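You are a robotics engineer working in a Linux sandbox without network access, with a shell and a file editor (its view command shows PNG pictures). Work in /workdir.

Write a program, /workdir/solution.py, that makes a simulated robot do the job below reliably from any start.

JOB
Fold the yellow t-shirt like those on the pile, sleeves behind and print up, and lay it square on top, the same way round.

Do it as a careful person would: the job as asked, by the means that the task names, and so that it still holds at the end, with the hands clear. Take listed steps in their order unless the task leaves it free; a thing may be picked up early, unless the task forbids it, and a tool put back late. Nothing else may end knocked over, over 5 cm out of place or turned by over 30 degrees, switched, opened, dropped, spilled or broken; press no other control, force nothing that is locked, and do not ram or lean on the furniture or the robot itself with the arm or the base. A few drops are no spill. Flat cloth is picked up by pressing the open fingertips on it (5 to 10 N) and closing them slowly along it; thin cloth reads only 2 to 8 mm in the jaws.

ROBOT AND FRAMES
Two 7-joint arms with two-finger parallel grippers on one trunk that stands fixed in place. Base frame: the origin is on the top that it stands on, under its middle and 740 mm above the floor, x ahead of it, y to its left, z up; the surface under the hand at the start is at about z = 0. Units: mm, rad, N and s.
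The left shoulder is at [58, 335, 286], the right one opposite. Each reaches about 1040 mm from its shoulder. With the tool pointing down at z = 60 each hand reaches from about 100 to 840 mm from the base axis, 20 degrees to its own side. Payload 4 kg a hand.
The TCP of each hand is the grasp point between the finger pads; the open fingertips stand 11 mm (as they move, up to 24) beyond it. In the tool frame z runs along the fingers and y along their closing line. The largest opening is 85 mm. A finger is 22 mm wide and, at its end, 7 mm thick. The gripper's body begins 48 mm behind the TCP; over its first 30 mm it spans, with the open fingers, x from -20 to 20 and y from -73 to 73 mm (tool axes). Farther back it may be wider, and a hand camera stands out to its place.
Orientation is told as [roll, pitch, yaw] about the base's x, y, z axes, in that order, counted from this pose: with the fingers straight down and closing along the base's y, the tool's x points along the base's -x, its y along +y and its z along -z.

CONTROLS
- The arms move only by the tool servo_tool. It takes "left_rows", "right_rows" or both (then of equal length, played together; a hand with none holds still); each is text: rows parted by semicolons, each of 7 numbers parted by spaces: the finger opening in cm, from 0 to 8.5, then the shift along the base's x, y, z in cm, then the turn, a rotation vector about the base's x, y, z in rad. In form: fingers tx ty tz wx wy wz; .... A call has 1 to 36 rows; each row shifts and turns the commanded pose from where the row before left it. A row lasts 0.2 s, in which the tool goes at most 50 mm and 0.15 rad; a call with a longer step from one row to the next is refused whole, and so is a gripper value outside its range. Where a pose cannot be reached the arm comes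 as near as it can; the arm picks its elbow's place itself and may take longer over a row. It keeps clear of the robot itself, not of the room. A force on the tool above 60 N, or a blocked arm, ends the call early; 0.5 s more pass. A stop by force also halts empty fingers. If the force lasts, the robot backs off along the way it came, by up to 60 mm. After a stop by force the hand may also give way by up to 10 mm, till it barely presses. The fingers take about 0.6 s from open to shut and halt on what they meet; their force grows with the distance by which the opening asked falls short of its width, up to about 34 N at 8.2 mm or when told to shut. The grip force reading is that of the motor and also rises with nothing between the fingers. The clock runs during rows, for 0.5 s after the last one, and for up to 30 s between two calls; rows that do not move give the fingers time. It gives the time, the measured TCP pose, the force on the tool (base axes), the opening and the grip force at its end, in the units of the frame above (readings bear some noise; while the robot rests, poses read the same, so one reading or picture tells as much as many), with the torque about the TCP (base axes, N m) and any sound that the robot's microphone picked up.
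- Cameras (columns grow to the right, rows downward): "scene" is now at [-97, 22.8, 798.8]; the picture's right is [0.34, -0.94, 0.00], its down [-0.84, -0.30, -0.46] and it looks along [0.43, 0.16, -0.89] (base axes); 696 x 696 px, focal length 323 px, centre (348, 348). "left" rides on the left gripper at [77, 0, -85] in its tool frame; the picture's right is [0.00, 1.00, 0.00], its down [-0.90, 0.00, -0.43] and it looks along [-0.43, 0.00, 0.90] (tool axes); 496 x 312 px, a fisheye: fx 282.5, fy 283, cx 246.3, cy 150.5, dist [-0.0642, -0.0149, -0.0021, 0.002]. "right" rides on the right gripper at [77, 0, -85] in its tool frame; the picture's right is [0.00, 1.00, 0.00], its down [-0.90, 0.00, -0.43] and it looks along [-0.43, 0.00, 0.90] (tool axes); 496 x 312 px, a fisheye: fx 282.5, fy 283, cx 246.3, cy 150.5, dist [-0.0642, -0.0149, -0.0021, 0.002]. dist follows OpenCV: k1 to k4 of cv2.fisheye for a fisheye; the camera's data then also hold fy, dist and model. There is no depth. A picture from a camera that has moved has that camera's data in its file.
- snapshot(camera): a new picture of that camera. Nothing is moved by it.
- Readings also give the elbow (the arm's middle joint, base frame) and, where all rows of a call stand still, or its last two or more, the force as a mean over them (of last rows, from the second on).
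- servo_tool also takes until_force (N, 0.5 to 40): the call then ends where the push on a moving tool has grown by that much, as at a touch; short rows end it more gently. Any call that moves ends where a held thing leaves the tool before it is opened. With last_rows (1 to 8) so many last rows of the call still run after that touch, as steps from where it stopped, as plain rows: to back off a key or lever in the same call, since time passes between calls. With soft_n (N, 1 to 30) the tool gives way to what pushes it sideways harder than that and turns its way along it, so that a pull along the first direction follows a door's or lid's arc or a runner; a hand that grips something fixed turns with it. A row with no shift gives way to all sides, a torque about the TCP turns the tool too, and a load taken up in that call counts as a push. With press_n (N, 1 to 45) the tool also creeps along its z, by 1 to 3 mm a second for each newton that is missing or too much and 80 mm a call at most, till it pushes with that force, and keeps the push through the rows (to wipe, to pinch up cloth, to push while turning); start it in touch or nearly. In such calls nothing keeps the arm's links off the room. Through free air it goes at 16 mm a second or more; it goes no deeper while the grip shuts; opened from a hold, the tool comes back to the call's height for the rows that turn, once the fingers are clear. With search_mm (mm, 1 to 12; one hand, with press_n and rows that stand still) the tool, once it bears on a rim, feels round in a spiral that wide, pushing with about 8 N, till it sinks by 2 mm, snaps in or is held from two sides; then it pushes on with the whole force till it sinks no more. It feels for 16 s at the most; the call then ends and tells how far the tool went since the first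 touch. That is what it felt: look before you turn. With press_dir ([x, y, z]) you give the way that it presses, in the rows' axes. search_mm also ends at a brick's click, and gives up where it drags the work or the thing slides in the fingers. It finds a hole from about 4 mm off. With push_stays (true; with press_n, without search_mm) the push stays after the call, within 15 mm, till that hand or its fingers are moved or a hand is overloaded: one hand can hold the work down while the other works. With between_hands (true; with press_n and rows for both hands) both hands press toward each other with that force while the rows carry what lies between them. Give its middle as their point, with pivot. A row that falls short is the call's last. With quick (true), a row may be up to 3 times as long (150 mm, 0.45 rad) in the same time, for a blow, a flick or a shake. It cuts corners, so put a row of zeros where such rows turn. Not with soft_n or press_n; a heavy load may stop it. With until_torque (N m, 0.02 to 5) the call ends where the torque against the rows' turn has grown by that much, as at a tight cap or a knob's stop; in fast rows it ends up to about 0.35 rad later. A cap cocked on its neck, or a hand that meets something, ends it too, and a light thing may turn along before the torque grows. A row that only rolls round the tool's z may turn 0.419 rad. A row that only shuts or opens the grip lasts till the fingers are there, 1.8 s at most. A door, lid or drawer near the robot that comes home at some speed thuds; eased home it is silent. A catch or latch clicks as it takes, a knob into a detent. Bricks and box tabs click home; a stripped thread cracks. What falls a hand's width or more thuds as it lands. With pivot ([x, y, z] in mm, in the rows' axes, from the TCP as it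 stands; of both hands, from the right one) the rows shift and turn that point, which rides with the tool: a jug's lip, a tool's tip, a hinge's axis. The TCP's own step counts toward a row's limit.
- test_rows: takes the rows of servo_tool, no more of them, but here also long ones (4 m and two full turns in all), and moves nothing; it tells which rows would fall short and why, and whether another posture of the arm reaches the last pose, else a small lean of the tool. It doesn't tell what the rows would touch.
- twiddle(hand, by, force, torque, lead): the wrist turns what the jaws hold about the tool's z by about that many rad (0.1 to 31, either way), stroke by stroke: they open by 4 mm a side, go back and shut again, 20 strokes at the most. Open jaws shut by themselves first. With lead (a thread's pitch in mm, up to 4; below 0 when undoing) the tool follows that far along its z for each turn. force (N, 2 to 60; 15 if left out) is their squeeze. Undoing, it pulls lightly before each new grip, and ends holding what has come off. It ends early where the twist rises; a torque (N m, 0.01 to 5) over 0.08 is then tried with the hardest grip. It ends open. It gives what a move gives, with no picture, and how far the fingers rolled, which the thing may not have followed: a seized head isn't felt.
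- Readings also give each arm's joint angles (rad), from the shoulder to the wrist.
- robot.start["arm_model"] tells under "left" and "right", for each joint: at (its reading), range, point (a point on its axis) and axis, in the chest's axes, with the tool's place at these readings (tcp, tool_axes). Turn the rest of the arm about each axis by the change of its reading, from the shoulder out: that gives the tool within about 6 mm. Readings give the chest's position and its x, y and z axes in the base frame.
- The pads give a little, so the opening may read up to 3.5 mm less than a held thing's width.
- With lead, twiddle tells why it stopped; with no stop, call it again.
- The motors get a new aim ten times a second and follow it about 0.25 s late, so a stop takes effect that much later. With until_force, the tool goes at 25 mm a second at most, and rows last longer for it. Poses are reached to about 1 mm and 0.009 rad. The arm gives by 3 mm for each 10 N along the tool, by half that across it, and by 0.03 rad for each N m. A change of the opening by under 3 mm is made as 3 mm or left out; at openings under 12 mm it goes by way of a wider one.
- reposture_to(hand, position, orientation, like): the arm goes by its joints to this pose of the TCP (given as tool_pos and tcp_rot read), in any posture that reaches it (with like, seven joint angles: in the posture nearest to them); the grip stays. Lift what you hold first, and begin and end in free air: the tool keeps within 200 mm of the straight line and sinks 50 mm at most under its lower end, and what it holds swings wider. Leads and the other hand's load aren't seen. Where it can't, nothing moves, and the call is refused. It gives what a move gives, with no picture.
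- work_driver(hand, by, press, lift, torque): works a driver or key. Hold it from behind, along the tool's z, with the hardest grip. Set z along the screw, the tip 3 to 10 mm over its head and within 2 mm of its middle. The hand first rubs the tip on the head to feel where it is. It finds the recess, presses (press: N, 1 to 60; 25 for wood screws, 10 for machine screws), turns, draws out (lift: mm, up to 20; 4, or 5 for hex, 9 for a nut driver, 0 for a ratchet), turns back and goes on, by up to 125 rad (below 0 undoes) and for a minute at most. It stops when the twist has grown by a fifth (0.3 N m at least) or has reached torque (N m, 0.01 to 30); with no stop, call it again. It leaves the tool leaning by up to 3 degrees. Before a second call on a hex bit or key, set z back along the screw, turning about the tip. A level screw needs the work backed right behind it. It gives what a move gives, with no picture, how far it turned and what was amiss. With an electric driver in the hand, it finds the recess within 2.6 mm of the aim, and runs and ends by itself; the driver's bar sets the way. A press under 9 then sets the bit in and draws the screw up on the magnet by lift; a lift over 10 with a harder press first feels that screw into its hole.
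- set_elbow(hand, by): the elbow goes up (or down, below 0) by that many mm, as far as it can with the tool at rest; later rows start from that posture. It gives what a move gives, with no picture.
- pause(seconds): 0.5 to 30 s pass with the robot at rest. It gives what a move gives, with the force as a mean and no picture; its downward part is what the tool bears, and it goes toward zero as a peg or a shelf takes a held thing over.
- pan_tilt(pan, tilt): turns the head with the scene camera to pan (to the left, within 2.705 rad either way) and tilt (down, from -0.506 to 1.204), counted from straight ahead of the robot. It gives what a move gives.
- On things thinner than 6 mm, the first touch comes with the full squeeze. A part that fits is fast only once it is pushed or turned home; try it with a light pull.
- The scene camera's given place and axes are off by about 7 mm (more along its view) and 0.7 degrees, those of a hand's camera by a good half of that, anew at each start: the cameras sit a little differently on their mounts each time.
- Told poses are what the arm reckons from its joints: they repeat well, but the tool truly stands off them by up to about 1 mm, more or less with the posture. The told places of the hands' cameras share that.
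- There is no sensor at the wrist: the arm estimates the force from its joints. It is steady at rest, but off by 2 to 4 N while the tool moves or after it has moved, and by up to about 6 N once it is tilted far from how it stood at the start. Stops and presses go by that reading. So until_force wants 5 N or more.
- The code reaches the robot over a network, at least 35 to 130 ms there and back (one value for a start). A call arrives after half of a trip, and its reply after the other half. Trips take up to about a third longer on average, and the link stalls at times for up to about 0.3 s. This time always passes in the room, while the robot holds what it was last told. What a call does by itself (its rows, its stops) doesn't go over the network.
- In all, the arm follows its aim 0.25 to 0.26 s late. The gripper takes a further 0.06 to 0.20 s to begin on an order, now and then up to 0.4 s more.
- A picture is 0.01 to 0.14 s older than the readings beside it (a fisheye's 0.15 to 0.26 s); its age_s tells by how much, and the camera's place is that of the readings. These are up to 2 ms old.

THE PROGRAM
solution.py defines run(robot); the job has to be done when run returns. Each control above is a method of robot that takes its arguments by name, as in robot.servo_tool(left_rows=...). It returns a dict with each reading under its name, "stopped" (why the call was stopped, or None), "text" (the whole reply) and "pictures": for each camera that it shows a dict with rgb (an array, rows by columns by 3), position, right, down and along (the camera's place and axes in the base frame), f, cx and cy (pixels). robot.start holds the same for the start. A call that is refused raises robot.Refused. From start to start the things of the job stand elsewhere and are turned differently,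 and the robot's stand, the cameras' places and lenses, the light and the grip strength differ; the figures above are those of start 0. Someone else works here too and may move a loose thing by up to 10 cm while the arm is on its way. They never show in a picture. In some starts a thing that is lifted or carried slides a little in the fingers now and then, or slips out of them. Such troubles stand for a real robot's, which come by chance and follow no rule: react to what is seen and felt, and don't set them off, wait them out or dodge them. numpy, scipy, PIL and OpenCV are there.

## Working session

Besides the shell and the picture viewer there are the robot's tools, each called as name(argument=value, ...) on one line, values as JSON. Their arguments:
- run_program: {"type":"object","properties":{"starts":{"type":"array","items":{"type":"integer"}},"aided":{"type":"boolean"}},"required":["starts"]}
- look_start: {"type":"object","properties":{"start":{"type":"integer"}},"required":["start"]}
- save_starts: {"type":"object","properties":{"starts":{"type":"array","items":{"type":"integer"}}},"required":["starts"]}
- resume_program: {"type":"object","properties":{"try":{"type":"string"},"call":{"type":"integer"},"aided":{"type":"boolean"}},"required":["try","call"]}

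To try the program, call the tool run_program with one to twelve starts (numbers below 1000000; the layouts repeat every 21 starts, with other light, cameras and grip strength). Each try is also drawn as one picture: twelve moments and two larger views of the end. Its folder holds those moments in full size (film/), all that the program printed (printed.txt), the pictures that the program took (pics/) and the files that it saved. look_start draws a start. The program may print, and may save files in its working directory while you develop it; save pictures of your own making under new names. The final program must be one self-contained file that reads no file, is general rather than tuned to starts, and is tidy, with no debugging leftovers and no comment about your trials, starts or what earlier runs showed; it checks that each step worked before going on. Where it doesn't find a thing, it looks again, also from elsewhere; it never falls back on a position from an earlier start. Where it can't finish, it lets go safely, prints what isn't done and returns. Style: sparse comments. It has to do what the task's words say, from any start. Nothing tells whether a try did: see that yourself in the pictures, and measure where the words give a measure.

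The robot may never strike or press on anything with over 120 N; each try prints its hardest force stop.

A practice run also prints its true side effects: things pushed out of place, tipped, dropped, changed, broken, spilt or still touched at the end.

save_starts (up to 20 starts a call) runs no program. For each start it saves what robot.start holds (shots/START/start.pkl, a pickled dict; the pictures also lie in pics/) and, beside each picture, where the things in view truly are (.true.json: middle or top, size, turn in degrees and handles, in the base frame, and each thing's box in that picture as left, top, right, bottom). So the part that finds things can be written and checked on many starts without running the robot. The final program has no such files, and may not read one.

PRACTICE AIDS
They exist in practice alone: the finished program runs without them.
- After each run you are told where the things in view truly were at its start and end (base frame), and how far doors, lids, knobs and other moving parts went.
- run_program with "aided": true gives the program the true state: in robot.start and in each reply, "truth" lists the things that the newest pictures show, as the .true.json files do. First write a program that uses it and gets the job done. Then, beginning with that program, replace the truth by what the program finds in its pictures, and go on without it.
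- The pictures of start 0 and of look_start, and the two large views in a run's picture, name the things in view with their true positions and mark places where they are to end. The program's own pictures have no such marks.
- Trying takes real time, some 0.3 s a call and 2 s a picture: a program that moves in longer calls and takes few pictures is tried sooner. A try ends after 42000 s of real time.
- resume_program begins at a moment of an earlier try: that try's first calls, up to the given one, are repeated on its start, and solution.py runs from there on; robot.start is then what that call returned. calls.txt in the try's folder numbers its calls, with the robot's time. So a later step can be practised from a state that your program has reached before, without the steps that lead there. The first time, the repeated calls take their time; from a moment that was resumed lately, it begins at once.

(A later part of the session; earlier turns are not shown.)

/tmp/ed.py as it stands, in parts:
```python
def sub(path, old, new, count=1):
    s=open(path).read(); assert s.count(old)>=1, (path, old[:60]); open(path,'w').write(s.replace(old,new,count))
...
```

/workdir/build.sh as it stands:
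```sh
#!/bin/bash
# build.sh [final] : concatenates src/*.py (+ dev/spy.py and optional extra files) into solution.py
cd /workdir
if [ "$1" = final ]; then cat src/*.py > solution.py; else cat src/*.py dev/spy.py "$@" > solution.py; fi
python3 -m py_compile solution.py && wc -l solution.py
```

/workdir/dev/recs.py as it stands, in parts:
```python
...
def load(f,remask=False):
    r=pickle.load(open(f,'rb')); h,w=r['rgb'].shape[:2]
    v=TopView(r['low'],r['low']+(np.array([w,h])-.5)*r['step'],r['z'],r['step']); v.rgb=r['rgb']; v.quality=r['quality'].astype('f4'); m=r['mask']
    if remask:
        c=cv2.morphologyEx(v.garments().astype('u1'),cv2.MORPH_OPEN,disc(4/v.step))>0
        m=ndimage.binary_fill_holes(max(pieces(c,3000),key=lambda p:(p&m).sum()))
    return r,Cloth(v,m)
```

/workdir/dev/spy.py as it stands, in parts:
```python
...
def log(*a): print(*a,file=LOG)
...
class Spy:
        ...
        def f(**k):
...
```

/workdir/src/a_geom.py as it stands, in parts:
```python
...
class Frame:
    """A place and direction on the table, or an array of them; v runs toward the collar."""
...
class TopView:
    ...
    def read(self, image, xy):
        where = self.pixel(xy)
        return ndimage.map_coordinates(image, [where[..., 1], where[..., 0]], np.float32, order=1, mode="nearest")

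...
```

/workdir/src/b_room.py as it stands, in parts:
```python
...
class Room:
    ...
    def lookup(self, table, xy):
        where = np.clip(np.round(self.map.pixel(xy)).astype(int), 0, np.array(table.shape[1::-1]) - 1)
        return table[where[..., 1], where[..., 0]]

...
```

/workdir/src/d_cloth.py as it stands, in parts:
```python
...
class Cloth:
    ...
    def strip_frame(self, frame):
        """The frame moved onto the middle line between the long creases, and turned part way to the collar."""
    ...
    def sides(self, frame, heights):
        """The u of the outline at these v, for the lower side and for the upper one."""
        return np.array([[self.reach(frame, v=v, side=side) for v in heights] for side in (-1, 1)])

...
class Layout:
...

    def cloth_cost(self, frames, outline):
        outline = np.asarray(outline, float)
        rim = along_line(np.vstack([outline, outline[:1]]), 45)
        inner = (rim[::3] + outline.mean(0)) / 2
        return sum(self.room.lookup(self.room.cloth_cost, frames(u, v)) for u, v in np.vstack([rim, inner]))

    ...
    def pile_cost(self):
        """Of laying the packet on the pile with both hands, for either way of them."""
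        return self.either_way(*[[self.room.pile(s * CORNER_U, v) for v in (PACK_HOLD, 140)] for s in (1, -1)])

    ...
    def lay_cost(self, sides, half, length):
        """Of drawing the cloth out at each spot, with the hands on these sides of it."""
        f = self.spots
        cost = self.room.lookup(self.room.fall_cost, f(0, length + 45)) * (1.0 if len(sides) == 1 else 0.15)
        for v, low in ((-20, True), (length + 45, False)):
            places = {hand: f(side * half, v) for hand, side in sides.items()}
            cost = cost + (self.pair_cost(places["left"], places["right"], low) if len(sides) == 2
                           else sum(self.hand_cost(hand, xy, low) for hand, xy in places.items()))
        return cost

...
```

```bash
cd /workdir && sed -n 290,510p src/e_job.py
```

```text
        fold = packet.lower_edge(frame, (-50, 0, 50)).mean()
        target = Frame(pile(0, PACK_HOLD + further + (fold - HALF_FOLD) / 2), pile.angle)

        def grip(u):
            edge = np.clip(packet.reach(frame, u=u, side=-1), fold - 10, fold + 10)
            return Grip(frame(u, edge - 3), -frame.v, fold + further + 31 - edge, strictness=10, tilt=0.12, bulk=4.4)

        def haul(grips, sides, **options):
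            return haul_errand(grips, sides, frame(0, 390), target, LENGTH - 2 - fold - further, top, 5, 26, **options)

        errands = []
        if self.two_handed:
            for hands, half in itertools.product(itertools.permutations(HANDS), CORNER_U + np.array([0, 8, -7])):
                grips, sides = dict(zip(hands, (grip(-half), grip(half)))), dict(zip(hands, (1, -1)))
                cost = (layout.pair_cost(*(frame(-sides[hand] * CORNER_U, fold + 28) for hand in HANDS))
                        + layout.pair_cost(*(target(sides[hand] * CORNER_U, 0) for hand in HANDS)))
                errands.append((cost + abs(half - CORNER_U) / 3, haul(grips, sides, firm=5)))
        else:
            turn = wrap(pile.angle - frame.angle - np.pi)
            for hand, angle in itertools.product(HANDS, (turn, turn - np.sign(turn) * 2 * np.pi)):
                cost = layout.hand_cost(hand, frame(0, fold)) + layout.hand_cost(hand, target.origin) + angle ** 2
                errands.append((cost, haul({hand: grip(0)}, {}, firm=8, turn=angle)))
        errands.sort(key=lambda errand: errand[0])
        return [errand for errand in errands if errand[0] < errands[0][0] + 15]

    def rehearse(self, cloth, frame, limit):
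        """The cost of all that is to follow with the shirt lying here; endless if it is over the limit."""
        def strip(low):
            corners = [(-HEM_LINE - 3, low), (HEM_LINE + 3, low), (SLEEVE_LINE + 3, 420), (-SLEEVE_LINE - 3, 420)]
            return Cloth(cloth.view, cloth.view.polygon(frame.world(corners)))

        cost = self.layout.place_cost(frame)
        for errands in (self.half_folds(strip(0), frame), self.stackings(strip(HALF_FOLD), frame),
                        self.side_folds(cloth, frame, -1), self.side_folds(cloth, frame, 1)):
            plan = choose_plan(self.arms, errands, 7, min(limit - cost, 150))
            if plan is None:
                return np.inf
            cost += plan.cost
        return cost

    def choose_spots(self):
        """Rehearses the folding at the likeliest spots, and notes what it costs at each."""
        self.arms.go_home()
        self.planned_for, self.layout = self.room.pile, Layout(self.room)
        layout, view = self.layout, TopView(self.room.low, self.room.high, 0, 1.25)
        frames, laying = Frame(layout.spots(0, -20), layout.spots.angle), layout.hem_lay_cost()
        for self.two_handed in (True, False)[int(layout.pile_cost().min() > 60):]:
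            rough = laying + layout.place_cost(frames) + layout.folding_cost(frames, self.two_handed)
            self.spot_cost = np.full(len(rough), np.inf)
            for i in layout.best_spots(rough, 14, 90):
                shirt = Cloth(view, view.polygon(frames[i].world(OUTLINE)))
                self.spot_cost[i] = self.rehearse(shirt, frames[i], self.spot_cost.min() + 15)
            self.fair_cost = 1.2 * self.spot_cost.min() + 18
            if self.fair_cost < np.inf:
                return
        raise Stuck("there is no room to fold it within reach of the pile")

    @staticmethod
    def check_crease(cloth, frame, side):
        heights = np.arange(40, 390, 40)
        misses = side * cloth.sides(frame, heights)[int(side > 0)] - np.interp(heights, (20, 305), (HEM_LINE, SLEEVE_LINE))
        if np.sort(np.abs(misses))[-2] > 17:
            raise Setback("a side did not fold straight")

    @staticmethod
    def check_strip(cloth, frame):
        heights = np.arange(40, 390, 40)
        low, high = cloth.sides(frame, heights)
        misses = high - low - 2 * np.interp(heights, (20, 305), (HEM_LINE, SLEEVE_LINE))
        if np.sort(np.abs(misses))[-2] > 34 or not 163 < np.median((high - low)[heights > HALF_FOLD]) < 204:
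            raise Setback("the sides did not fold to the pile's width")

    def insist(self, errands, cloth, *args, pace=1.0):
        """Carries out a step of the folding; after a miss it looks again and reaches further into the cloth."""
        for further in (0, 5, 10):
            try:
                return self.act([errands(cloth, *args, further)], 5, pace)
            except Miss:
                cloth = self.see_shirt(450)
        raise Setback("the fingers get no hold of the shirt")

    def fold(self, cloth, frame):
        """Folds the sides and then the lower half onto the back; returns the packet and its frame."""
        self.insist(self.side_folds, cloth, frame, -1)
        cloth = self.see_shirt(450)
        frame, _ = cloth.fit(frame, outline_marks(SLEEVE_LINE, HALF_WIDTH))
        self.check_crease(cloth, frame, -1)
        self.insist(self.side_folds, cloth, frame, 1)
        cloth = self.see_shirt(450)
        frame = cloth.strip_frame(frame)
        self.check_strip(cloth, frame)
        self.insist(self.half_folds, cloth, frame)
        packet = self.see_shirt(400, 10)
        if np.abs(packet.lower_edge(frame, (-50, 0, 50)) - HALF_FOLD).max() > 24:
            raise Setback("the lower half did not fold straight")
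        return packet, frame

    # ------------------------------------------------------------ stacking

    def fault(self, before):
        """By what share of the allowance the shirt on the pile misses being neat; notes where it lies."""
        pile = self.room.pile
        around = pile.world(grid(np.arange(-120, 121, 30), np.arange(-100, 171, 30)))
        view = self.survey(lambda _: around, self.room.pile_top + 20, 380, 3)
        packs = [pack for pack in find_packs(view) if norm(pack[1].origin - pile.origin) < 120]
        if not packs:
            return np.inf
        _, rough, print_width = packs[0]
        neck = find_neck(view, Frame(rough.origin, pile.angle))
        own = self.laid_at = Frame(rough.origin, heading(neck - rough.origin))
        rim = Cloth(view, view.footprint(own.origin)).rim
        beyond_pile = own.local(rim[before.read(before.distance(before.footprint(pile.origin)), rim) > 6])
        return max((np.abs(beyond_pile - (0, 30)) - (PACK_HALF_WIDTH, 114)).max(initial=0) / 17,
                   self.room.pile_gap(rim).max() / 22,
                   (np.abs(pile.local(own.origin) - (0, 4)) / (17, 20)).max(),
                   (np.abs(pile.local(neck) - PACK_OUTLINE[-1]) / 22).max(),
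                   abs(wrap(own.angle - pile.angle)) / 0.17,
                   (2 * PRINT_RADIUS - print_width) / 10)

    def pat(self):
        """Presses the shirt on the pile smooth with open fingertips."""
        arms, pile = self.arms, self.room.pile
        spots = pile.world([(-42, -30), (42, -30), (42, 30), (-42, 30), (-42, 90), (42, 90)])
        hand = min(HANDS, key=lambda hand: self.layout.hand_cost(hand, spots).sum())
        turns, leans = np.meshgrid(np.arange(-1.6, 1.7, 0.4), np.flatnonzero(norm(LEANS) < 0.45))
        for xy in spots:
            poses = np.array([pose(xy, self.room.pile_top + 20, azimuth(hand, xy) + turn, 45, lean)
                              for turn, lean in zip(turns.flat, LEANS[leans.flat])])
            balls = arm_balls(hand, poses)
            cost = self.room.pose_cost(hand, poses, balls) + clash_cost(balls, arms.balls(OTHER[hand]))
            cost += 3 * norm(poses[:, 4:6]) + 0.3 * np.abs(turns.flat)
            low = poses[cost.argmin()]
            high = low + np.eye(7)[2] * 55
            if cost.min() < 8 and not arms.move({hand: high}, 20):
                if not arms.follow({hand: low[None]}, slack=20):
                    arms.play({hand: [[4.5, 0, 0, 0, 0, 0, 0]] * 5}, press_n=12, press_dir=[0, 0, -1])
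                arms.follow({hand: high[None]})

    def stack(self, packet, frame):
        """Lays the packet on the pile; returns how far it is from neat."""
        before = self.see_pile() or self.see_pile()
        if before is None:
            raise Setback("the pile is not in sight")
        self.laid_at, self.take_off_tries = self.room.pile, 0
        self.insist(self.stackings, packet, frame, pace=0.55)
        fault = self.fault(before)
        if fault > 1.35:
            return fault
        self.pat()
        return self.fault(before)

    def take_off(self):
        """Takes the shirt from the pile back to the table."""
        place, self.laid_at = self.laid_at, None
        spots = np.roll([(55, 80), (-55, 80), (0, 40), (55, -20), (-55, -20)], -self.take_off_tries, 0)
        grips = [Grip(place(u, v + 26), place.v, 26, self.room.pile_top, 0.3, bulk=1.2) for u, v in spots]
        self.take_off_tries += 1
        try:
            self.act(self.draw_outs(self.room.pile(0, 36), grip) for grip in grips)
        except Setback:
            self.laid_at = place if self.take_off_tries < 4 else None
            raise

    def step(self):
        """Looks at the shirt and takes the job on from how it lies; returns whether it is done."""
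        self.watch_pile()
        if self.laid_at is None and (self.planned_for is None or norm(self.planned_for.origin - self.room.pile.origin) > 35):
            self.choose_spots()
        try:
            cloth = self.see_shirt(420)
        except Setback:
            if self.laid_at is not None:
                return self.take_off()
            try:
                cloth = self.see_shirt(520)
            except Setback as lost:
                raise Stuck(str(lost)) from None
        self.laid_at = None
        frame = self.spread(cloth)
        if frame is None:
            return False
        if self.stack(*self.fold(cloth, frame)) < 1 + 0.1 * min(self.stack_tries, 3):
            return True
        self.stack_tries += 1
        if self.time_left() < 650:
            raise Stuck("it lies on the pile, but not neatly")
        return self.take_off()

    def time_left(self):
        return TIME_ALLOWED - self.arms.reading["time"]

    def do(self):
        self.take_bearings()
        trouble = "the shirt would not lie flat"
        for _ in range(ROUNDS):
            try:
                if self.step():
                    return
            except (Setback, ValueError, IndexError, cv2.error, self.arms.robot.Refused) as setback:
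                trouble = str(setback)
                self.arms.let_go()
            if self.time_left() < 0:
                break
        raise Stuck(trouble)


def run(robot):
    job = None
    try:
        job = Job(robot)
        job.do()
    except (Stuck, robot.Refused) as reason:
        if job is not None:
            with contextlib.suppress(robot.Refused):
                job.arms.let_go()
        print(f"The shirt is not folded and on the pile: {reason}")
```

```bash
cd /workdir && cat dev/spy.py dev/x7.py dev/sim.py dev/simall.sh dev/sum.py; cat /tmp/ed.py
```

```text
# ======== dev only
import os, re, time, pickle, traceback
LOG=open('log.txt','w',buffering=1); T0=time.time(); S={'n':0,'truth':None,'k':0,'t':0}
np.set_printoptions(precision=1,suppress=True,linewidth=200)
def log(*a): print(*a,file=LOG)
def variant(): return int(re.search(r'start(\d+)',os.getcwd()).group(1))//21
class Spy:
    def __init__(s,r): s.r=r; s.start=r.start; s.Refused=r.Refused; s.arms=None; s.note(r.start)
    def note(s,o):
        for t in o.get('truth') or []:
            if 'souvenir' in t['name']: S['truth']=t
            elif 'folded' in t['name'] and t['centre'][2]>20: S['pile']=t
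    def __getattr__(s,n):
        def f(**k):
            try: o=getattr(s.r,n)(**k)
            except s.Refused as e: log('  REFUSED',n,str(e)[:200]); raise
            S['n']+=1; s.note(o)
            if n=='test_rows':
                S['text']=o['text']
                if 'fall short' in o['text']: log(f"  [{S['n']}] test:",re.sub(r'row \d+(, \d+)+','rows',o['text'])[:300].replace('\n',' / '))
            elif n=='reposture_to': log(f"  [{S['n']}] repos {k['hand']} q3 {s.arms.joints(k['hand'])[2]:.2f} -> {o[k['hand']+'_joint angles'][2]:.2f}",o['stopped'] or '')
            elif n=='servo_tool':
                S['t']=o['time']; d=''
                if s.arms:
                    s.arms.reading=o
                    for h in HANDS:
                        if h+'_rows' in k:
                            p=s.arms.pose(h); e=norm(arm_balls(h,p)[ELBOW]-o[h+'_elbow'])
                            d+=f" {h[0]}:{p[:3].round().astype(int)} y{p[3]-azimuth(h,p):.1f} q7 {o[h+'_joint angles'][6]:.1f} l{p[4:6]} el{e:.0f} w{o[h+'_width']} F{norm(np.array(o[h+'_wrist_force'])):.0f}"
                rows=max(v.count(';')+1 for a,v in k.items() if a.endswith('_rows'))
                log(f"  [{S['n']}] t={o['time']} ({time.time()-T0:.0f}) {rows}{'q' if k.get('quick') else 'p' if k.get('press_n') else ''}"+d,('STOPPED '+str(o['stopped'])) if o['stopped'] else '')
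            return o
        return f
def wrap_(owner,name,before=None,after=None):
    f=getattr(owner,name) if not isinstance(owner,dict) else owner[name]
    def g(*a,**k):
        if before: before(*a,**k)
        t=time.process_time()
        try: r=f(*a,**k)
        except (ValueError,IndexError,cv2.error) as e:
            if not getattr(e,'told',0): log(traceback.format_exc()); e.told=1
            raise
        except (Setback,Stuck) as e:
            if not getattr(e,'told',0): log('!!',name,type(e).__name__,e); e.told=1
            raise
        S['cpu']=time.process_time()-t
        if after: after(r,*a,**k)
        return r
    if isinstance(owner,dict): owner[name]=g
    else: setattr(owner,name,g)
def keep(view,name,centre,mask=None):
    S['k']+=1; c=view.pixel(centre).astype(int); R=280
    lo=np.maximum(c-R,0); sl=np.s_[lo[1]:lo[1]+2*R,lo[0]:lo[0]+2*R]
    S['last']=f"{S['k']:02d}_{name}"
    S['rec']=dict(rgb=view.rgb[sl],quality=view.quality[sl].astype('f2'),mask=None if mask is None else mask[sl],low=view.low+lo*view.step,step=view.step,z=view.z,truth=S['truth'],pile=S.get('pile'),call=S['n'],marks=[])
    save()
def save(): pickle.dump(S['rec'],open(S['last']+'.pkl','wb'))
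def saw_shirt(c,job,*a):
    keep(c.view,'shirt',c.centre,c.mask); t=S['truth']
    log(f"SHIRT {S['last']} call {S['n']} t={S['t']} centre {c.centre} area {c.mask.sum()*c.view.step**2/1000:.0f} up {c.face_up}",*( [np.array(t[k]).astype(int).tolist() for k in('own_corners','neck')]+[t['top_z']] if t else []))
def saw_pile(v,job):
    if v is None: return log('PILE not found')
    p=job.room.pile; t=S.get('pile'); m=find_packs(v)[0]
    if job.planned_for is None: keep(v,'pile',p.origin)
    log(f"PILE {p(0,36)} {np.degrees(p.angle):.1f} match {m[0]:.2f} r {m[2]:.1f}",*([ 'off',p.local(np.array(t['centre'][:2])),round(np.degrees(wrap(np.radians(t['yaw']+90)-p.angle)),1)] if t else []))
def planned(r,arms,*a,**k):
    costs=np.minimum(S.pop('costs',[]),999).round().astype(int)
    if S.get('dry'): return S['dry'].append(('x' if r is None else f'{r.cost:.0f}')+'!'*S.pop('nos',0))
    if r is None: return log('PLAN none',costs)
    log(f"PLAN call {S['n']} cpu {S['cpu']:.1f}",*[f"{h[0]} {g.at} -> {rt[-5][:2]} maxlean {norm(r.paths[h][:,4:6]).max():.2f}" for h,(g,rt) in r.errand.items()],'costs',r.cost.round(),costs)
    if 'rec' in S: S['rec']['marks']+=[(h,g.at,g.out,rt[-5][:2]) for h,(g,rt) in r.errand.items()]; save()
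def tested(ok,arms,paths):
    if ok: return
    S['nos']=S.get('nos',0)+1; S['k2']=S.get('k2',0)+1
    if S['k2']<60: pickle.dump((paths,{h:arms.joints(h) for h in HANDS},S.get('text')),open(f"no{S['k2']:02d}.pk",'wb'))
wrap_(Arms,'in_reach',after=tested)
G=globals()
wrap_(Job,'see_shirt',after=saw_shirt); wrap_(Job,'see_pile',after=saw_pile); wrap_(G,'choose_plan',after=planned)
wrap_(G,'choose_plan',before=lambda *a,**k:S.update(costs=[]))
wrap_(Arms,'joined',after=lambda r,*a:S.setdefault('costs',[]).append(r[0]))
wrap_(Job,'take_bearings',after=lambda r,j:log('ROOM',j.room.edges,j.room.open*1,'shift',j.scene_shift,'home',*[h[:2] for h in j.arms.home.values()],f"cpu {S['cpu']:.1f}"))
wrap_(Job,'hauls',before=lambda c,o,l:log('==',{450:'t1',340:'t2'}.get(l,'hem'),'call',S['n'],'\nLAY',*[f"{x[0]:.1f}:{x[3].origin.round()}@{np.degrees(wrap(x[3].angle)):.0f}" for x in o[:3]]))
Job.hauls=staticmethod(Job.hauls)
for n_ in('fold','side_folds','half_folds','stackings','pat'): wrap_(Job,n_,before=lambda *a,n_=n_,**k:S.get('dry') or log('==',n_,'call',S['n']))
def rehearsed(r,job,c,f,lim):
    log('SPOT' if S.get('choosing') else '== can',f"{r:.0f}/{min(lim,999):.0f}",f.origin.round(),f"@{np.degrees(wrap(f.angle)):.0f} place {job.layout.place_cost(f):.0f}",*S.pop('dry')[1:],f"cpu {S['cpu']:.0f}")
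wrap_(Job,'rehearse',before=lambda *a:S.update(dry=[''],nos=0),after=rehearsed)
wrap_(Job,'choose_spots',before=lambda *a:S.update(choosing=1),after=lambda *a:(S.update(choosing=0),log('CHOSEN cpu',round(S['cpu']))))
wrap_(Cloth,'fit',after=lambda r,*a:log('  fit',r[0].origin,f"{np.degrees(r[0].angle):.1f} miss {r[1].min():.0f}..{r[1].max():.0f}"))
_init=Arms.__init__
def _i(s,r): _init(s,r); r.arms=s
Arms.__init__=_i
def last_look(job):
    p=job.room.pile
    v=job.survey(lambda v:p.world(grid(np.arange(-120,121,30),np.arange(-100,171,30))),56,380,3); keep(v,'end',p(0,36))
    S['rec']['frame']=(p.origin,p.angle); save(); log('END',S['truth'])
wrap_(Job,'survey',after=lambda v,*a,**k:S.update(view=v))
def judged(r,job,before):
    p=job.room.pile; v=S['view']; keep(v,'end',p(0,36),v.footprint(p.origin)); S['rec']['frame']=(p.origin,p.angle); S['rec']['before']=before.xy[before.footprint(p.origin)][::1]; save()
    t=S['truth']; q=S.get('pile'); d=''
    if t and q:
        f=Frame(q['centre'][:2],np.radians(q['yaw']+90)); loc=lambda k:f.local(np.array(t[k])[...,:2]).round().astype(int).tolist()
        d=f"box {loc('corners')} own {loc('own_corners')} neck {loc('neck')} top {t['top_z']}"
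    log(f"== RESULT {S['last']} fault {r:.2f}",p.local(job.laid_at.origin),round(np.degrees(wrap(job.laid_at.angle-p.angle)),1),d)
wrap_(Job,'fault',after=judged)
wrap_(G,'carry_out'); wrap_(Job,'take_off',before=lambda *a:log('== O call',S['n']))
def too_long(*a):
    if time.time()-T0>LIMIT: raise Stuck('dev time limit')
LIMIT=6500
wrap_(Job,'watch_pile',before=too_long); wrap_(Job,'step')
_run=run
def run(robot):
    try: _run(Spy(robot))
    except Exception as e: log(traceback.format_exc()); print('CRASH',repr(e)[:200])
    log('DONE t',S['t'],'real',round(time.time()-T0))

# ---- watch the stack carry
_follow=Arms.follow
def hang(arms,tag,hands):
    im=arms.robot.snapshot(camera='scene'); t=S['truth']
    if t:
        P=np.array([arms.pose(h) for h in hands]); m=P[:,:3].mean(0); f=Frame(m[:2],heading(perp(P[1,:2]-P[0,:2])) if len(P)==2 else P[0,3]+np.pi/2)
        log('HANG',tag,f'bar {norm(P[0,:3]-P[-1,:3]):.0f} z {m[2]:.0f}',*[np.r_[f.local(np.array(p[:2])),p[2]-m[2]].round().astype(int) for p in t['own_corners']+[t['neck']]])

def follow(self,paths,quick=False,slack=10.,pace=1.):
    if pace<1:
        z=next(iter(paths.values()))[:,2]; high=np.flatnonzero(z>z.max()-9); hang(self,'shut',list(sorted(paths)))
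        for tag,a,b in (('hang',0,high[0]+1),('over',high[0]+1,high[-1]+1),('end',high[-1]+1,len(z))):
            r=_follow(self,{h:p[a:b] for h,p in paths.items()},quick,slack,pace) if b>a else None
            if r: return r
            hang(self,tag,list(sorted(paths)))
        return None
    return _follow(self,paths,quick,slack,pace)
Arms.follow=follow
# offline mock: python3 dev/sim.py START [faceup]
import sys,os,pickle,json,copy,runpy,numpy as np,cv2
from scipy.spatial.transform import Rotation as Rot
n=int(sys.argv[1]); os.makedirs(f'/tmp/m_start{n}',exist_ok=True); os.chdir(f'/tmp/m_start{n}'); os.system('rm -f *.pkl')
M=runpy.run_path('/workdir/solution.py'); globals().update({k:v for k,v in M.items() if not k.startswith('__') and k!='n'})
PILES={8:(70,-565,-100),19:(242,-519,-90)}
def fill(poly):
    poly=np.array(poly,float); g=grid(np.arange(-300,300,2.),np.arange(-60,520,2.)); m=np.zeros((600,640),'u1'); cv2.fillPoly(m,[(poly+(320,70)).astype('i4')],1)
    return g[m[(g[:,1]+70).astype(int),(g[:,0]+320).astype(int)]>0]
class Mock:
    class Refused(Exception): pass
    def __init__(s,n):
        s.start=pickle.load(open(f'/workdir/shots/{n%21}/start.pkl','rb')); T=json.load(open(f'/workdir/shots/{n%21}/pics/000_scene.true.json'))['things']
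        s.s={k:copy.deepcopy(v) for k,v in s.start.items() if k not in('pictures','arm_model')}; s.s['text']=''
        s.a=Arms(s); s.room=Room([s.a.picture('scene',s.start)]); s.a.reading=s.s
        P=[t for t in T if 'folded' in t['name']]; x,y,yaw=PILES[n%21] if n%21 in PILES else (*max(P,key=lambda t:t['centre'][2])['centre'][:2],max(P,key=lambda t:t['centre'][2])['yaw'])
        f=Frame((x,y),np.radians(yaw+90)); s.pile=Frame(f(0,-36),f.angle)
        t=[t for t in T if 'souvenir' in t['name']][0]; c=np.array(t['centre'][:2]); s.pts=fill(np.array(t['corners'])[:,:2]-c+(0,200))+c-(0,200); s.state='heap'; s.up=n>=21; s.printat=None; s.held={}; s.ymax=0
    def paint(s):
        v=TopView((-600,-1100),(1100,1100),0,2); im=np.full(v.rgb.shape,(130,128,128),'u1')
        for k in range(4):
            if k%2 and not s.room.open[k]: im[s.room.beyond_edge(v.xy)[...,k]>0]=(90,102,90)
        b=s.room.beyond_edge(v.xy).max(-1); im[b<22]=(160,100,55); im[b<0]=(70,95,72)
        def eye(im,c):
            for r,col in((46,(70,60,170)),(34,(230,230,230)),(20,(90,160,210)),(8,(40,40,40))): cv2.circle(im,tuple(v.pixel(c).round().astype(int)),r//2,col,-1)
        m=np.zeros(im.shape[:2],'u1'); p=v.pixel(s.pts).round().astype(int); m[p[:,1],p[:,0]]=1; m=cv2.morphologyEx(m,cv2.MORPH_CLOSE,np.ones((3,3)))>0
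        top=np.zeros_like(im); top[v.polygon(s.pile.world([(-92,-74),(92,-74),(92,128),(50,146),(0,130),(-50,146),(-92,128)]))]=(215,160,60); eye(top,s.pile.origin)
        L=top if s.state=='done' else im; L[m]=(215,160,60)
        if s.printat is not None: eye(L,s.printat)
        return v,im,top
    def snapshot(s,camera):
        if camera=='scene': c=dict(s.start['pictures']['scene'])
        else:
            p=s.a.pose(camera); ax=np.array(tool_axes(p)); m=s.a.mount[camera]; c=dict(m,position=p[:3]+m['position']@ax,**{k:m[k]@ax for k in('right','down','along')})
        H,W=c['rgb'].shape[:2]; X,Y=np.meshgrid((np.arange(W)-c['cx'])/c['f'],(np.arange(H)-c['cy'])/c.get('fy',c['f'])); r=np.hypot(X,Y)+1e-9
        if camera=='scene': a=np.arctan(r)
        else: t=np.linspace(0,1.4,200); a=np.interp(r,t*(1+sum(k*t**(2*i+2) for i,k in enumerate(c['dist']))),t)
        d=(np.sin(a)*X/r)[...,None]*c['right']+(np.sin(a)*Y/r)[...,None]*c['down']+np.cos(a)[...,None]*c['along']
        v,im,top=s.paint(); out=None
        for z,L in((3,im),(42,top)):
            px=v.pixel(np.array(c['position'][:2])+d[...,:2]*((z-c['position'][2])/np.minimum(d[...,2],-1e-3))[...,None]).astype('f4'); o=cv2.remap(L,px[...,0],px[...,1],cv2.INTER_NEAREST)
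            out=o if out is None else np.where(o.any(-1,keepdims=True),o,out)
        c['rgb']=cv2.GaussianBlur(out,(0,0),.7); return dict(s.s,pictures={camera:c})
    def test_rows(s,**k):
        for h in HANDS:
            if h+'_rows' in k:
                R=np.array([[float(x) for x in r.split()] for r in k[h+'_rows'].split(';')]); assert len(R)<=36
                if norm(R[:,1:4]).sum()>400 or norm(R[:,4:]).sum()>12.5: log('  test too long'); raise s.Refused()
        return dict(text='every row is in reach')
    def ik(s,h,q):
        C=s.a.chains[h]; pos=np.array(s.s[h+'_tool_pos']); goal=(Rot.from_euler('xyz',s.s[h+'_tcp_rot']).as_matrix()@np.diag([-1,1,-1.])).T
        for k in range(8):
            P,X,T=C.place(q); m=np.r_[(pos-P[-1])/1000,np.cross(T,goal).sum(0)/2]*(1/(5-k) if k<5 else 1); J=np.c_[np.cross(X,P[-1]-P[:-1])/1000,X]
            q=q+J@np.linalg.solve(J.T@J+1e-4*np.eye(6),m)
        s.s[h+'_joint angles']=list(q); s.s[h+'_elbow']=C.place(q)[0][3]; return q
    def reposture_to(s,hand,position,orientation,like):
        s.ik(hand,np.array(like)); s.s['time']+=1.6; return copy.deepcopy(s.s)
    def let(s):
        a={h:p for h,p in s.held.items()}; b={h:s.a.pose(h)[:2] for h in a}; A=np.array(list(a.values())); B=np.array(list(b.values())); t=unit(s.travel); s.held={}
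        f=Frame(B.mean(0),heading(-t))
        if len(A)==2: f=Frame(B.mean(0),heading(perp(B[0]-B[1])*np.sign(dot(perp(B[0]-B[1]),-t))))
        if s.zmax<200:
            d=unit((A-B).mean(0)); mid=(A+B).mean((0))/2; k=(s.pts-mid)@d; s.pts=s.pts-2*np.maximum(k,0)[:,None]*d; s.state='folded'
        elif len(A)==1 and s.state=='folded': g=Frame(A[0],heading(s.pts.mean(0)-A[0])); s.pts=f.world(g.local(s.pts)*(-1,1)); s.state='done'; s.printat=f(0,48)
        elif len(A)==1: s.pts=f.world(fill([(20,-26),(35,80),(100,280),(40,380),(25,430),(-25,430),(-90,300),(-25,-26)])); s.state='strip'; s.printat=None
        else:
            c=s.pts.mean(0); v=perp(A[0]-A[1]); g=Frame(A.mean(0),heading(v*np.sign(dot(v,c-A.mean(0))))); flip=np.sign(g.local(A[0])[0])!=np.sign(f.local(B[0])[0])
            if s.state=='strip': s.pts=f.world(fill([(230,-20),(230,40),(158,60),(155,320),(-155,320),(-158,60),(-230,40),(-230,-20)])); s.state='sleeves'; s.printat=f(0,60) if s.up else None
            elif s.state in('sleeves','flat'): s.up^=bool(flip); s.pts=f.world(fill(OUTLINE)-(0,28)); s.state='flat'; s.printat=f(0,267) if s.up else None
            else: s.pts=f.world(g.local(s.pts)*(-1 if flip else 1,1)); s.state='done' if flip else 'folded'; s.printat=f(0,60) if flip else None
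    def servo_tool(s,**k):
        rows={h:[[float(x) for x in r.split()] for r in k[h+'_rows'].split(';')] for h in HANDS if h+'_rows' in k}; N={len(r) for r in rows.values()}; assert len(N)==1 and max(N)<=36
        for i in range(max(N)):
            if s.held and any(rows[h][i][0]>0 for h in s.held if h in rows): s.let()
            for h in rows:
                r=rows[h][i]; q=3 if k.get('quick') else 1
                assert 0<=r[0]<=8.5 and norm(r[1:4])<=5*q and norm(r[4:])<=.15*q,r
                p0=s.a.pose(h); s.s[h+'_tool_pos']=list(np.array(s.s[h+'_tool_pos'])+np.array(r[1:4])*10)
                s.s[h+'_tcp_rot']=list((Rot.from_rotvec(r[4:])*Rot.from_euler('xyz',s.s[h+'_tcp_rot'])).as_euler('xyz'))
                p=s.a.pose(h); q=s.ik(h,s.a.joints(h)); bl=s.a.balls(h)
                w=s.room.intrusion(bl); j=joint_cost(h,p,bl)+99*((q<s.a.chains[h].limits[:,0])|(q>s.a.chains[h].limits[:,1])).any(); cl=clash_cost(bl,s.a.balls(OTHER[h]),BALL_RADII)
                if w>15 or j>9 or cl>9: log(f'  ROWWARN {h} wall {w:.0f} joint {j:.0f} clash {cl:.0f}',p)
                if r[0]==0 and h not in s.held and norm(s.pts-p[:2]).min()<10 and p[2]<70: s.held[h]=p[:2]; s.zmax=0
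                if h in s.held: s.zmax=max(s.zmax,p[2]); s.travel=p[:2]-p0[:2]
                s.s[h+'_width']=4. if h in s.held else r[0]*10
        s.s['time']=round(s.s['time']+.2*max(N)+.5,2); return copy.deepcopy(s.s)
M['run'](Mock(n))
#!/bin/bash
cd /workdir; export OMP_NUM_THREADS=1 OPENBLAS_NUM_THREADS=1
echo "$@" | tr ' ' '\n' | xargs -P2 -n1 python3 dev/sim.py
python3 dev/sum.py m "$@"
import sys,re,glob
ds=[f'/tmp/m_start{n}' for n in sys.argv[2:]] if sys.argv[1]=='m' else sorted(glob.glob(f'/workdir/runs/{sys.argv[1]}_start*'),key=lambda d:int(d.split('start')[1]))
for d in ds:
    o=[]
    for l in open(d+'/log.txt'):
        if l.startswith('== RESULT'): o.append(' R:'+' '.join(l.split()[2:5])+' ')
        elif l.startswith('  [') and ' 10p ' in l and min(float(x) for x in re.findall(r' w([\d.]+)',l))<1.85: o.append('e')
        elif l.startswith('== can'): o.append('['+l.split()[2]+']')
        elif l.startswith('=='): o.append({'t1':'t','t2':'T','hem':'H','can_fold':'[','YES':']','NO':'NO]','fold':'|','side_folds':'F','half_folds':'G','stackings':'S','pat':'P'}.get(l.split()[1],l.split()[1]))
        elif l.startswith('SHIRT') and sys.argv[1]!='m': o.append('#'+l.split()[1][:2])
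        elif l.startswith('LAY') and sys.argv[1]=='m': o.append('('+l.split(':')[0][4:]+'@'+l.split('@')[1].split()[0]+')')
        elif l.startswith('PLAN call'): o.append('%.0f '%float(l.split('costs')[1].split()[0].strip('[]') or 0))
        elif l.startswith('PLAN none'): o.append('x ')
        elif l.startswith('!!'): o.append('<'+' '.join(l.split()[3:])[:34]+'>')
        elif l.startswith(('Traceback','PILE not','  REFUSED')): o.append('<'+l.strip()[:24]+'>')
        elif 'ROWWARN' in l and (not o or o[-1][0]!='W'): o.append('W['+' '.join(l.split()[1:8])+']')
        elif 'STOPPED' in l: o.append('{'+l.split()[0]+re.sub(r'stopped in row \d+ |the arm was ','',l.split('STOPPED')[1].strip())[:56]+'}')
        elif l.startswith('DONE'): o.append(' '+l.strip()[5:])
    print(d.split('start')[1],''.join(o)[:int(sys.argv[2]) if len(sys.argv)>2 and sys.argv[1]!='m' else 420])
def sub(path, old, new, count=1):
    s=open(path).read(); assert s.count(old)>=1, (path, old[:60]); open(path,'w').write(s.replace(old,new,count))
def between(path, first, last, new):
    s=open(path).read(); a=s.index(first); b=s.index(last,a) if last else len(s); open(path,'w').write(s[:a]+new+s[b:])
A,B,C,D,E=['/workdir/src/'+n+'.py' for n in('a_geom','b_room','c_arms','d_cloth','e_job')]
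```

```bash
cd /workdir && cat > /tmp/e1.py <<'EOF'
exec(open('/tmp/ed.py').read())
sub(D,'''    def cloth_cost(self, frames, outline):''','''    def fall_cost(self, *places):
        return sum(self.room.lookup(self.room.fall_cost, xy) for xy in places)

    def cloth_cost(self, frames, outline):''')
sub(D,"cost = self.room.lookup(self.room.fall_cost, f(0, length + 45)) *","cost = self.fall_cost(f(0, length + 45)) *")
sub('/workdir/dev/spy.py',"log('CHOSEN cpu',round(S['cpu']))","log('CHOSEN cpu',round(S['cpu']),'two',a[1].two_handed,'pile cost',a[1].layout.pile_cost())")
EOF
python3 /tmp/e1.py && ./build.sh && timeout 570 dev/simall.sh 0 8 1 3; grep -h CHOSEN /tmp/m_start{0,8,1,3}/log.txt
```

```text
1860 solution.py
CHOSEN cpu 81 two True pile cost [80.1 13.5]
CHOSEN cpu 182 two False pile cost [49.  90.5]
CHOSEN cpu 55 two True pile cost [ 8.1 53.7]
```

```bash
cd /workdir && pgrep -af sim.py; python3 dev/sum.py m 0 8 1 3; grep -v '^  \[' /tmp/m_start8/log.txt | cut -c1-200 | head -80
```

```text
0 t(1.0@119)0 T(3.7@74)3 H(4.1@-61)1 [17/40]|F6 F2 <the sides did not fold to the pile>T(4.9@-76)4 T(8.1@-76)34 W[right wall -7 joint 11 clash 0]T(3.2@-76)0 T(3.8@74)8 T(3.0@-76)0 t(1.2@-121)0 T(3.8@74)2 H(4.3@-61)6 [20/40]|F8 F3 G2 S6 W[right wall -267 joint 0 clash 12] R:20_end fault 1.18 P R:21_end fault 1.18 Ot(2.1@119)4 T(3.7@74)2 H(4.1@-61)1 [20/40]|F5 W[left wall -158 joint 0 clash 11]F2 <the sides did not fold 
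8 t(1.0@120)3 T(3.7@-105)2 H(8.4@-135)11 W[right wall -323 joint 10 clash 0][11/30]|F3 F3 G3 S0  R:10_end fault 1.23 P R:11_end fault 1.23 Ot(1.0@120)4 T(3.6@-105)1 H(8.4@-135)7 [13/30]|F4 F2 G3 S0  R:18_end fault 1.23 P R:19_end fault 1.23 Ot(1.0@120)4 T(3.7@-105)2 H(8.4@-135)9 [15/30]|F4 F3 <the sides did not fold to the pile>T(4.0@-105)2 T(7.1@-135)6 T(6.1@-135)6 W[right wall 17 joint 0 clash 0]T(6.2@-135)6 T(3.9@-1
1 t(0.2@-121)0 T(5.9@-106)0 H(14.2@149)3 [inf/41]H(8.0@149)10 [20/49]|F3 F1 G5 S3  R:11_end fault 1.23 P R:12_end fault 1.23 Ot(0.1@-121)0 T(5.9@-106)0 H(14.2@149)3 [inf/49]H(8.8@149)
3 
PILE [  69.8 -562.1] 353.5 match 0.37 r 89.9
ROOM [322.  76. 838. 564.] [0 1 0 0] shift [  7.5 -15.    0. ] home [432.6 214.7] [ 358.3 -581.2] cpu 2.3
PILE [  69.8 -562.4] 353.0 match 0.37 r 89.6
SPOT inf/999 [ 414. -255.] @120 place 1 6 x cpu 10
SPOT inf/999 [414. 239.] @-120 place 3 5 x cpu 10
SPOT inf/999 [ 329. -377.] @105 place 3 26 x cpu 12
SPOT inf/999 [ 434. -155.] @120 place 5 3 x cpu 10
SPOT inf/999 [414. 119.] @-120 place 4 5 x cpu 9
SPOT inf/999 [481. 172.] @-150 place 1 12 x cpu 13
SPOT inf/999 [ 434. -355.] @120 place 4 17 x cpu 12
SPOT inf/999 [438.  16.] @-135 place 3 4 x cpu 10
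SPOT inf/999 [ 523. -163.] @165 place 2 8 x cpu 12
SPOT inf/999 [ 329. -177.] @105 place 6 3 x cpu 11
SPOT inf/999 [504. -38.] @-180 place 0 14 x cpu 15
SPOT inf/999 [329. 181.] @-105 place 8 2 x cpu 11
SPOT inf/999 [ 389. -457.] @105 place 3 25 x cpu 13
SPOT inf/999 [523.  67.] @-165 place 2 x cpu 4
SPOT 24/999 [ 438. -272.] @135 place 1 6 14 0 2 cpu 2
SPOT inf/39 [ 414. -375.] @120 place 1 23 14 0 x cpu 4
SPOT 12/39 [458. 196.] @-135 place 3 7 1 0 1 cpu 1
SPOT 20/27 [ 458. -172.] @135 place 3 3 14 1 0 cpu 1
SPOT 23/27 [ 389. -277.] @105 place 3 4 14 0 2 cpu 2
SPOT 10/27 [458.  96.] @-135 place 5 3 0 0 1 cpu 1
SPOT 13/25 [389. 261.] @-105 place 4 5 0 4 0 cpu 2
SPOT inf/25 [ 309. -397.] @105 place 4 12 x cpu 2
SPOT inf/25 [ 389. -477.] @105 place 3 x cpu 1
SPOT 18/25 [194.  -1.] @-60 place 8 5 0 3 1 cpu 1
SPOT 14/25 [503.  87.] @-165 place 1 12 1 0 1 cpu 5
SPOT 16/25 [438.  -4.] @-135 place 2 8 1 5 1 cpu 4
SPOT 21/25 [ 194. -175.] @60 place 7 4 5 0 4 cpu 1
SPOT 22/25 [ 369. -177.] @105 place 2 3 14 0 3 cpu 1
CHOSEN cpu 182 two False pile cost [49.  90.5]
SHIRT 03_shirt call 83 t=22.5 centre [ 221.7 -255.9] area 27 up False
== t1 call 83 
LAY 1.0:[ 504. -378.]@120 1.0:[ 464. -458.]@105 1.1:[364.   2.]@-75
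PLAN call 84 cpu 0.1 r [ 288.9 -340.2] -> [ 504. -378.] maxlean 0.25 costs 3.0 [3]
PILE [  69.8 -562. ] 353.5 match 0.37 r 89.6
SHIRT 04_shirt call 104 t=52.0 centre [ 389.3 -188.5] area 53 up False
== t2 call 104 
LAY 3.7:[324. 122.]@-105 3.7:[ 324. -118.]@105 3.9:[344.  62.]@-120
PLAN call 105 cpu 0.2 l [287.7 -32.2] -> [124.  175.6] maxlean 0.45 r [ 500.6 -387.3] -> [524.   68.4] maxlean 0.38 costs 2.0 [2]
PILE [  69.7 -562.4] 353.0 match 0.37 r 89.6
SHIRT 05_shirt call 126 t=80.2 centre [290.7 -10.1] area 120 up False
  fit [ 226.5 -261.8] 76.1 miss -21..34
== hem call 126 
LAY 8.4:[444.  82.]@-135 9.6:[444. 182.]@-135 10.8:[384. 242.]@-105
PLAN call 127 cpu 7.7 r [ 117.6 -128. ] -> [516.8 206.4] maxlean 0.55 l [ 383.6 -197.2] -> [251.2 277.6] maxlean 0.28 costs 11.0 [446  92  95 330 450  94 332 215 467 999  41 390 466  38  37 327  11]
  ROWWARN right wall -323 joint 10 clash 0 [ 164.1 -220.7  456.1    0.7    0.1    0.    85. ]
  ROWWARN right wall -326 joint 11 clash 0 [ 176.2 -235.3  456.1    0.9    0.1    0.1   85. ]
PILE [  69.8 -562.1] 353.5 match 0.37 r 89.7
SHIRT 06_shirt call 152 t=121.3 centre [342.5  57.3] area 148 up False
  fit [397.8 265.5] -104.8 miss -4..2
== can 11/30 [398. 266.] @-105 place 4 2 0 3 2 cpu 2
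== fold call 156
== side_folds call 156
PLAN call 157 cpu 0.5 l [268.  282.3] -> [381.8 252.3] maxlean 0.64 r [127.8  21.3] -> [338.4 -34.2] maxlean 0.12 costs 3.0 [999   3]
SHIRT 07_shirt call 170 t=146.0 centre [388.9  46.6] area 110 up False
  fit [399.8 265.1] -104.9 miss -2..2
== side_folds call 170
PLAN call 171 cpu 0.3 l [520.7 213.3] -> [406.4 243.8] maxlean 0.39 r [513.  -80.7] -> [303.4 -24.8] maxlean 0.27 costs 3.0 [3]
SHIRT 08_shirt call 187 t=171.1 centre [344.6  60.3] area 71 up False
== half_folds call 187
PLAN call 188 cpu 1.0 r [324.3 254.8] -> [ 230.6 -100.6] maxlean 0.18 l [457.7 217.9] -> [ 364.9 -134.4] maxlean 0.18 costs 3.0 [ 13 999  26  32 999  19 999 999   3]
SHIRT 09_shirt call 199 t=191.3 centre [317.4 -46.3] area 36 up False
PILE [  69.7 -562.4] 353.0 match 0.37 r 89.6
== stackings call 205
PLAN call 206 cpu 0.1 r [336.9  30.7] -> [ -23.8 -550.9] maxlean 0.12 costs 0.0 [0]
== RESULT 10_end fault 1.23 [-5.8  8.8] -3.4 
== pat call 224
== RESULT 11_end fault 1.23 [-5.8  8.7] -3.4 
== O call 255
== t1 call 255 
LAY 1.0:[ 504. -378.]@120 1.1:[ 464. -458.]@105 1.1:[364.   2.]@-75
PLAN call 256 cpu 1.9 r [ 130.5 -525.2] -> [364.   2.] maxlean 0.28 costs 4.0 [217 183 223 176 121 115 194 125   4]
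PILE [  69.8 -562.1] 353.5 match 0.37 r 89.6
SHIRT 12_shirt call 276 t=294.2 centre [ 422.4 -205.8] area 53 up False
== t2 call 276 
LAY 3.6:[324. 122.]@-105 3.8:[ 324. -118.]@105 3.9:[344.  62.]@-120
PLAN call 277 cpu 0.3 r [ 479.6 -383.5] -> [524.2  68.4] maxlean 0.12 l [356.5  12.2] -> [123.8 175.6] maxlean 0.45 costs 1.0 [1]
PILE [  69.7 -562.4] 353.0 match 0.37 r 89.6
```

```bash
cd /workdir && pkill -f sim.py; grep -v '^  \[' /tmp/m_start0/log.txt | grep -v ROWWARN| cut -c1-200 | sed -n 17,50p; cat dev/recs.py dev/show.py
```

```text
CHOSEN cpu 81 two True pile cost [80.1 13.5]
SHIRT 02_shirt call 55 t=14.0 centre [252.3 103. ] area 27 up False
== t1 call 55 
LAY 1.0:[ 385. -349.]@119 1.4:[ 405. -289.]@119 1.8:[265. 131.]@-76
PLAN call 56 cpu 0.1 r [190.6 190.3] -> [ 384.9 -348.8] maxlean 0.25 costs 0.0 [0]
SHIRT 03_shirt call 69 t=35.0 centre [ 276.1 -154.8] area 53 up False
== t2 call 69 
LAY 3.7:[ 265. -249.]@74 3.8:[265. 231.]@-76 4.7:[285. 191.]@-91
PLAN call 70 cpu 0.6 r [ 394.3 -349.8] -> [ 464.9 -304.7] maxlean 0.28 l [175.7   3.2] -> [  65.  -192.9] maxlean 0.62 costs 3.0 [3]
SHIRT 04_shirt call 85 t=64.1 centre [ 301.8 -116.4] area 120 up False
  fit [371.2 132.9] -105.4 miss -19..31
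== hem call 85 
LAY 4.1:[165. 191.]@-61 6.8:[ 225. -109.]@74 8.0:[ 225. -209.]@74
PLAN call 86 cpu 0.3 l [475.3  -1.8] -> [283.6 258. ] maxlean 0.45 r [213.2  72. ] -> [ 46.3 124.4] maxlean 0.00 costs 1.0 [1]
SHIRT 05_shirt call 103 t=92.4 centre [257.5  26.3] area 148 up False
  fit [152.5 214.2] -60.8 miss -3..1
== can 17/40 [152. 214.] @-61 place 3 2 3 6 2 cpu 1
== fold call 107
== side_folds call 107
PLAN call 108 cpu 3.1 l [ 47.8 134.9] -> [150.9 192.5] maxlean 0.35 r [ 126.9 -149.4] -> [318.4 -42.5] maxlean 0.34 costs 6.0 [  6   7 219 218   8   9  19  18 999  10 999 999 999 999 999  12]
SHIRT 06_shirt call 121 t=114.3 centre [298.   50.4] area 110 up False
  fit [154.2 215. ] -61.0 miss -2..2
== side_folds call 121
PLAN call 122 cpu 0.2 l [274.1 263.4] -> [174.  207.8] maxlean 0.38 r [474.2  43.9] -> [287.8 -59.7] maxlean 0.12 costs 2.0 [2]
SHIRT 07_shirt call 132 t=134.5 centre [256.3  29.8] area 72 up False
!! fold Setback the sides did not fold to the pile's width
SHIRT 08_shirt call 137 t=139.5 centre [256.2  29.8] area 72 up False
== t2 call 137 
LAY 4.9:[265. 231.]@-76 5.0:[ 265. -249.]@74 6.0:[285. 191.]@-91
PLAN call 138 cpu 2.2 l [214.7 229.6] -> [  69.8 -194.2] maxlean 0.28 r [ 297.8 -166.9] -> [ 460.1 -303.3] maxlean 0.28 costs 4.0 [309 210 310 183 310 188 211 187   4]
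SHIRT 09_shirt call 152 t=170.3 centre [ 273.3 -247.1] area 69 up False
== t2 call 152 
LAY 8.1:[265. 231.]@-76 8.3:[ 265. -229.]@74 8.9:[ 305. -109.]@104
PLAN call 153 cpu 20.8 l [ 456.  -185.2] -> [454.2 279.8] maxlean 0.35 r [  72.5 -260.8] -> [ 75.7 182.7] maxlean 0.73 costs 34.0 [ 65  66  66  63  64  64  68  34 999 999 999  61 999 999 429 428 999 9
import glob,pickle,sys,os
exec(''.join(open(f).read() for f in sorted(glob.glob('/workdir/src/*.py'))))
np.set_printoptions(precision=1,suppress=True,linewidth=200)
def load(f,remask=False):
    r=pickle.load(open(f,'rb')); h,w=r['rgb'].shape[:2]
    v=TopView(r['low'],r['low']+(np.array([w,h])-.5)*r['step'],r['z'],r['step']); v.rgb=r['rgb']; v.quality=r['quality'].astype('f4'); m=r['mask']
    if remask:
        c=cv2.morphologyEx(v.garments().astype('u1'),cv2.MORPH_OPEN,disc(4/v.step))>0
        m=ndimage.binary_fill_holes(max(pieces(c,3000),key=lambda p:(p&m).sum()))
    return r,Cloth(v,m)
# show.py scale cols files... -> v/a.png (x up, y left); truth: red=hem corners, cyan=sleeve tips, white=neck; grips green(left)/magenta(right)
import sys,pickle,cv2,numpy as np
sc=float(sys.argv[1]);cols=int(sys.argv[2]);ims=[]
for f in sys.argv[3:]:
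    r=pickle.load(open(f,'rb'));im=np.zeros((560,560,3),'u1');a=r['rgb'][:,:,::-1];im[:a.shape[0],:a.shape[1]]=a
    px=lambda p:tuple(int(v) for v in np.round((np.array(p[:2])-r['low'])/r['step']))
    t=r['truth']
    if t and 'end' not in f:
        for k,p in enumerate(t['own_corners']+[t['neck']]): cv2.circle(im,px(p),5,[(0,0,255),(0,0,255),(255,255,0),(255,255,0),(255,255,255)][k],2)
    for h,at,out,end in r['marks']: cv2.line(im,px(at),px(at+out*38),(0,255,0) if h=='left' else (255,0,255),3)
    if 'frame' in r:
        o,an=r['frame'];v=np.array([np.cos(an),np.sin(an)]);u=np.array([-v[1],v[0]])
        cv2.polylines(im,[np.array([px(o+u*a+v*b) for a,b in((-92,-74),(92,-74),(92,146),(-92,146))])],True,(255,255,255),1)
    im=np.ascontiguousarray(im.transpose(1,0,2)[::-1,::-1])
    if sc<0: im=np.ascontiguousarray(im[130:430,130:430])
    im=cv2.resize(im,None,fx=abs(sc),fy=abs(sc),interpolation=cv2.INTER_AREA if abs(sc)<1 else cv2.INTER_CUBIC)
    cv2.putText(im,f.split('start')[1][:-4].replace('_shirt',''),(3,14),0,.5,(255,255,255),1);ims.append(im)
while len(ims)%cols: ims.append(ims[0]*0)
cv2.imwrite('/workdir/v/a.png',np.vstack([np.hstack(ims[i:i+cols]) for i in range(0,len(ims),cols)]))
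```

```bash
cd /workdir && cat > /tmp/t.py <<'EOF'
exec(open('dev/recs.py').read())
r,c=load('/tmp/m_start0/07_shirt.pkl')
f=c.strip_frame(Frame((154.2,215),np.radians(-61)))
h=np.arange(40,390,40); s=c.sides(f,h); print(s, s[1]-s[0])
EOF
python3 /tmp/t.py; cat dev/crease.py; python3 dev/crease.py 024 2>&1 | tail -40
```

```text
[[-81.5 -82.6 -81.8 -81.6 -81.2 -79.9 -81.3 -81.3 -82.9]
 [ 81.9  82.2  82.   83.1  81.7  82.2  80.4  81.1  81.7]] [163.4 164.9 163.8 164.8 162.9 162.1 161.7 162.5 164.6]
exec(open('/workdir/dev/recs.py').read())
import re
Z=[]
for d in sorted(glob.glob(f'/workdir/runs/{sys.argv[1]}*')):
    L=open(d+'/log.txt').read().split('\n'); f=None; line=eval(re.search(r'HEM_LINE, SLEEVE_LINE.*= (.*)',open(d+'/solution.py').read()).group(1))[:2]
    for i,l in enumerate(L):
        if l.startswith('SHIRT'): f=int(l.split()[1][:2])
        if l.startswith('HANG shut'):
          try:
            R=[load(f'{d}/{f-k:02d}_shirt.pkl') for k in (3,2,1)]
            r,c=R[0]; t=r['truth']; h=np.array(t['own_corners'])[:2,:2].mean(0); f0,_=c.fit(Frame(h,heading(np.array(t['neck'][:2])-h)),outline_marks(HALF_WIDTH,HALF_WIDTH))
            f1,_=R[1][1].fit(f0,outline_marks(85,HALF_WIDTH)); hs=np.array([45,220,305,380]); aim=np.interp(hs,(20,305),line)
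            neck=f1.local(np.array(R[2][0]['truth']['neck'][:2]))[0]; s=R[2][1].sides(f1,hs)-neck*hs/423
            for k,(fr,side) in enumerate(((f0,-1),(f1,1))):
                Z.append([k,side*R[k][1].reach(fr,v=305,side=side),side*R[k][1].reach(fr,v=210,side=side),*(side*s[k]-aim)])
          except Setback: pass
Z=np.array(Z)
for j in range(3,7):
    X=np.c_[np.ones(len(Z)),Z[:,0],Z[:,1]-205,Z[:,2]-160]; c=np.linalg.lstsq(X,Z[:,j],rcond=None)[0]; print(hs[j-3],c.round(2).tolist(),Z[:,j].std().round(1),(Z[:,j]-X@c).std().round(1))
print(Z.mean(0),Z.std(0))
45 [6.28, -3.15, 0.01, -0.06] 4.5 4.2
220 [2.61, -4.29, -0.07, 0.15] 6.3 5.7
305 [-2.8, -3.05, -0.09, 0.63] 7.6 7.1
380 [-1.96, -1.62, -0.15, 0.94] 9.4 8.7
[  0.5 213.9 161.5   4.7   0.1  -4.2  -2.7] [ 0.5 20.7  3.   4.5  6.3  7.6  9.4]
```

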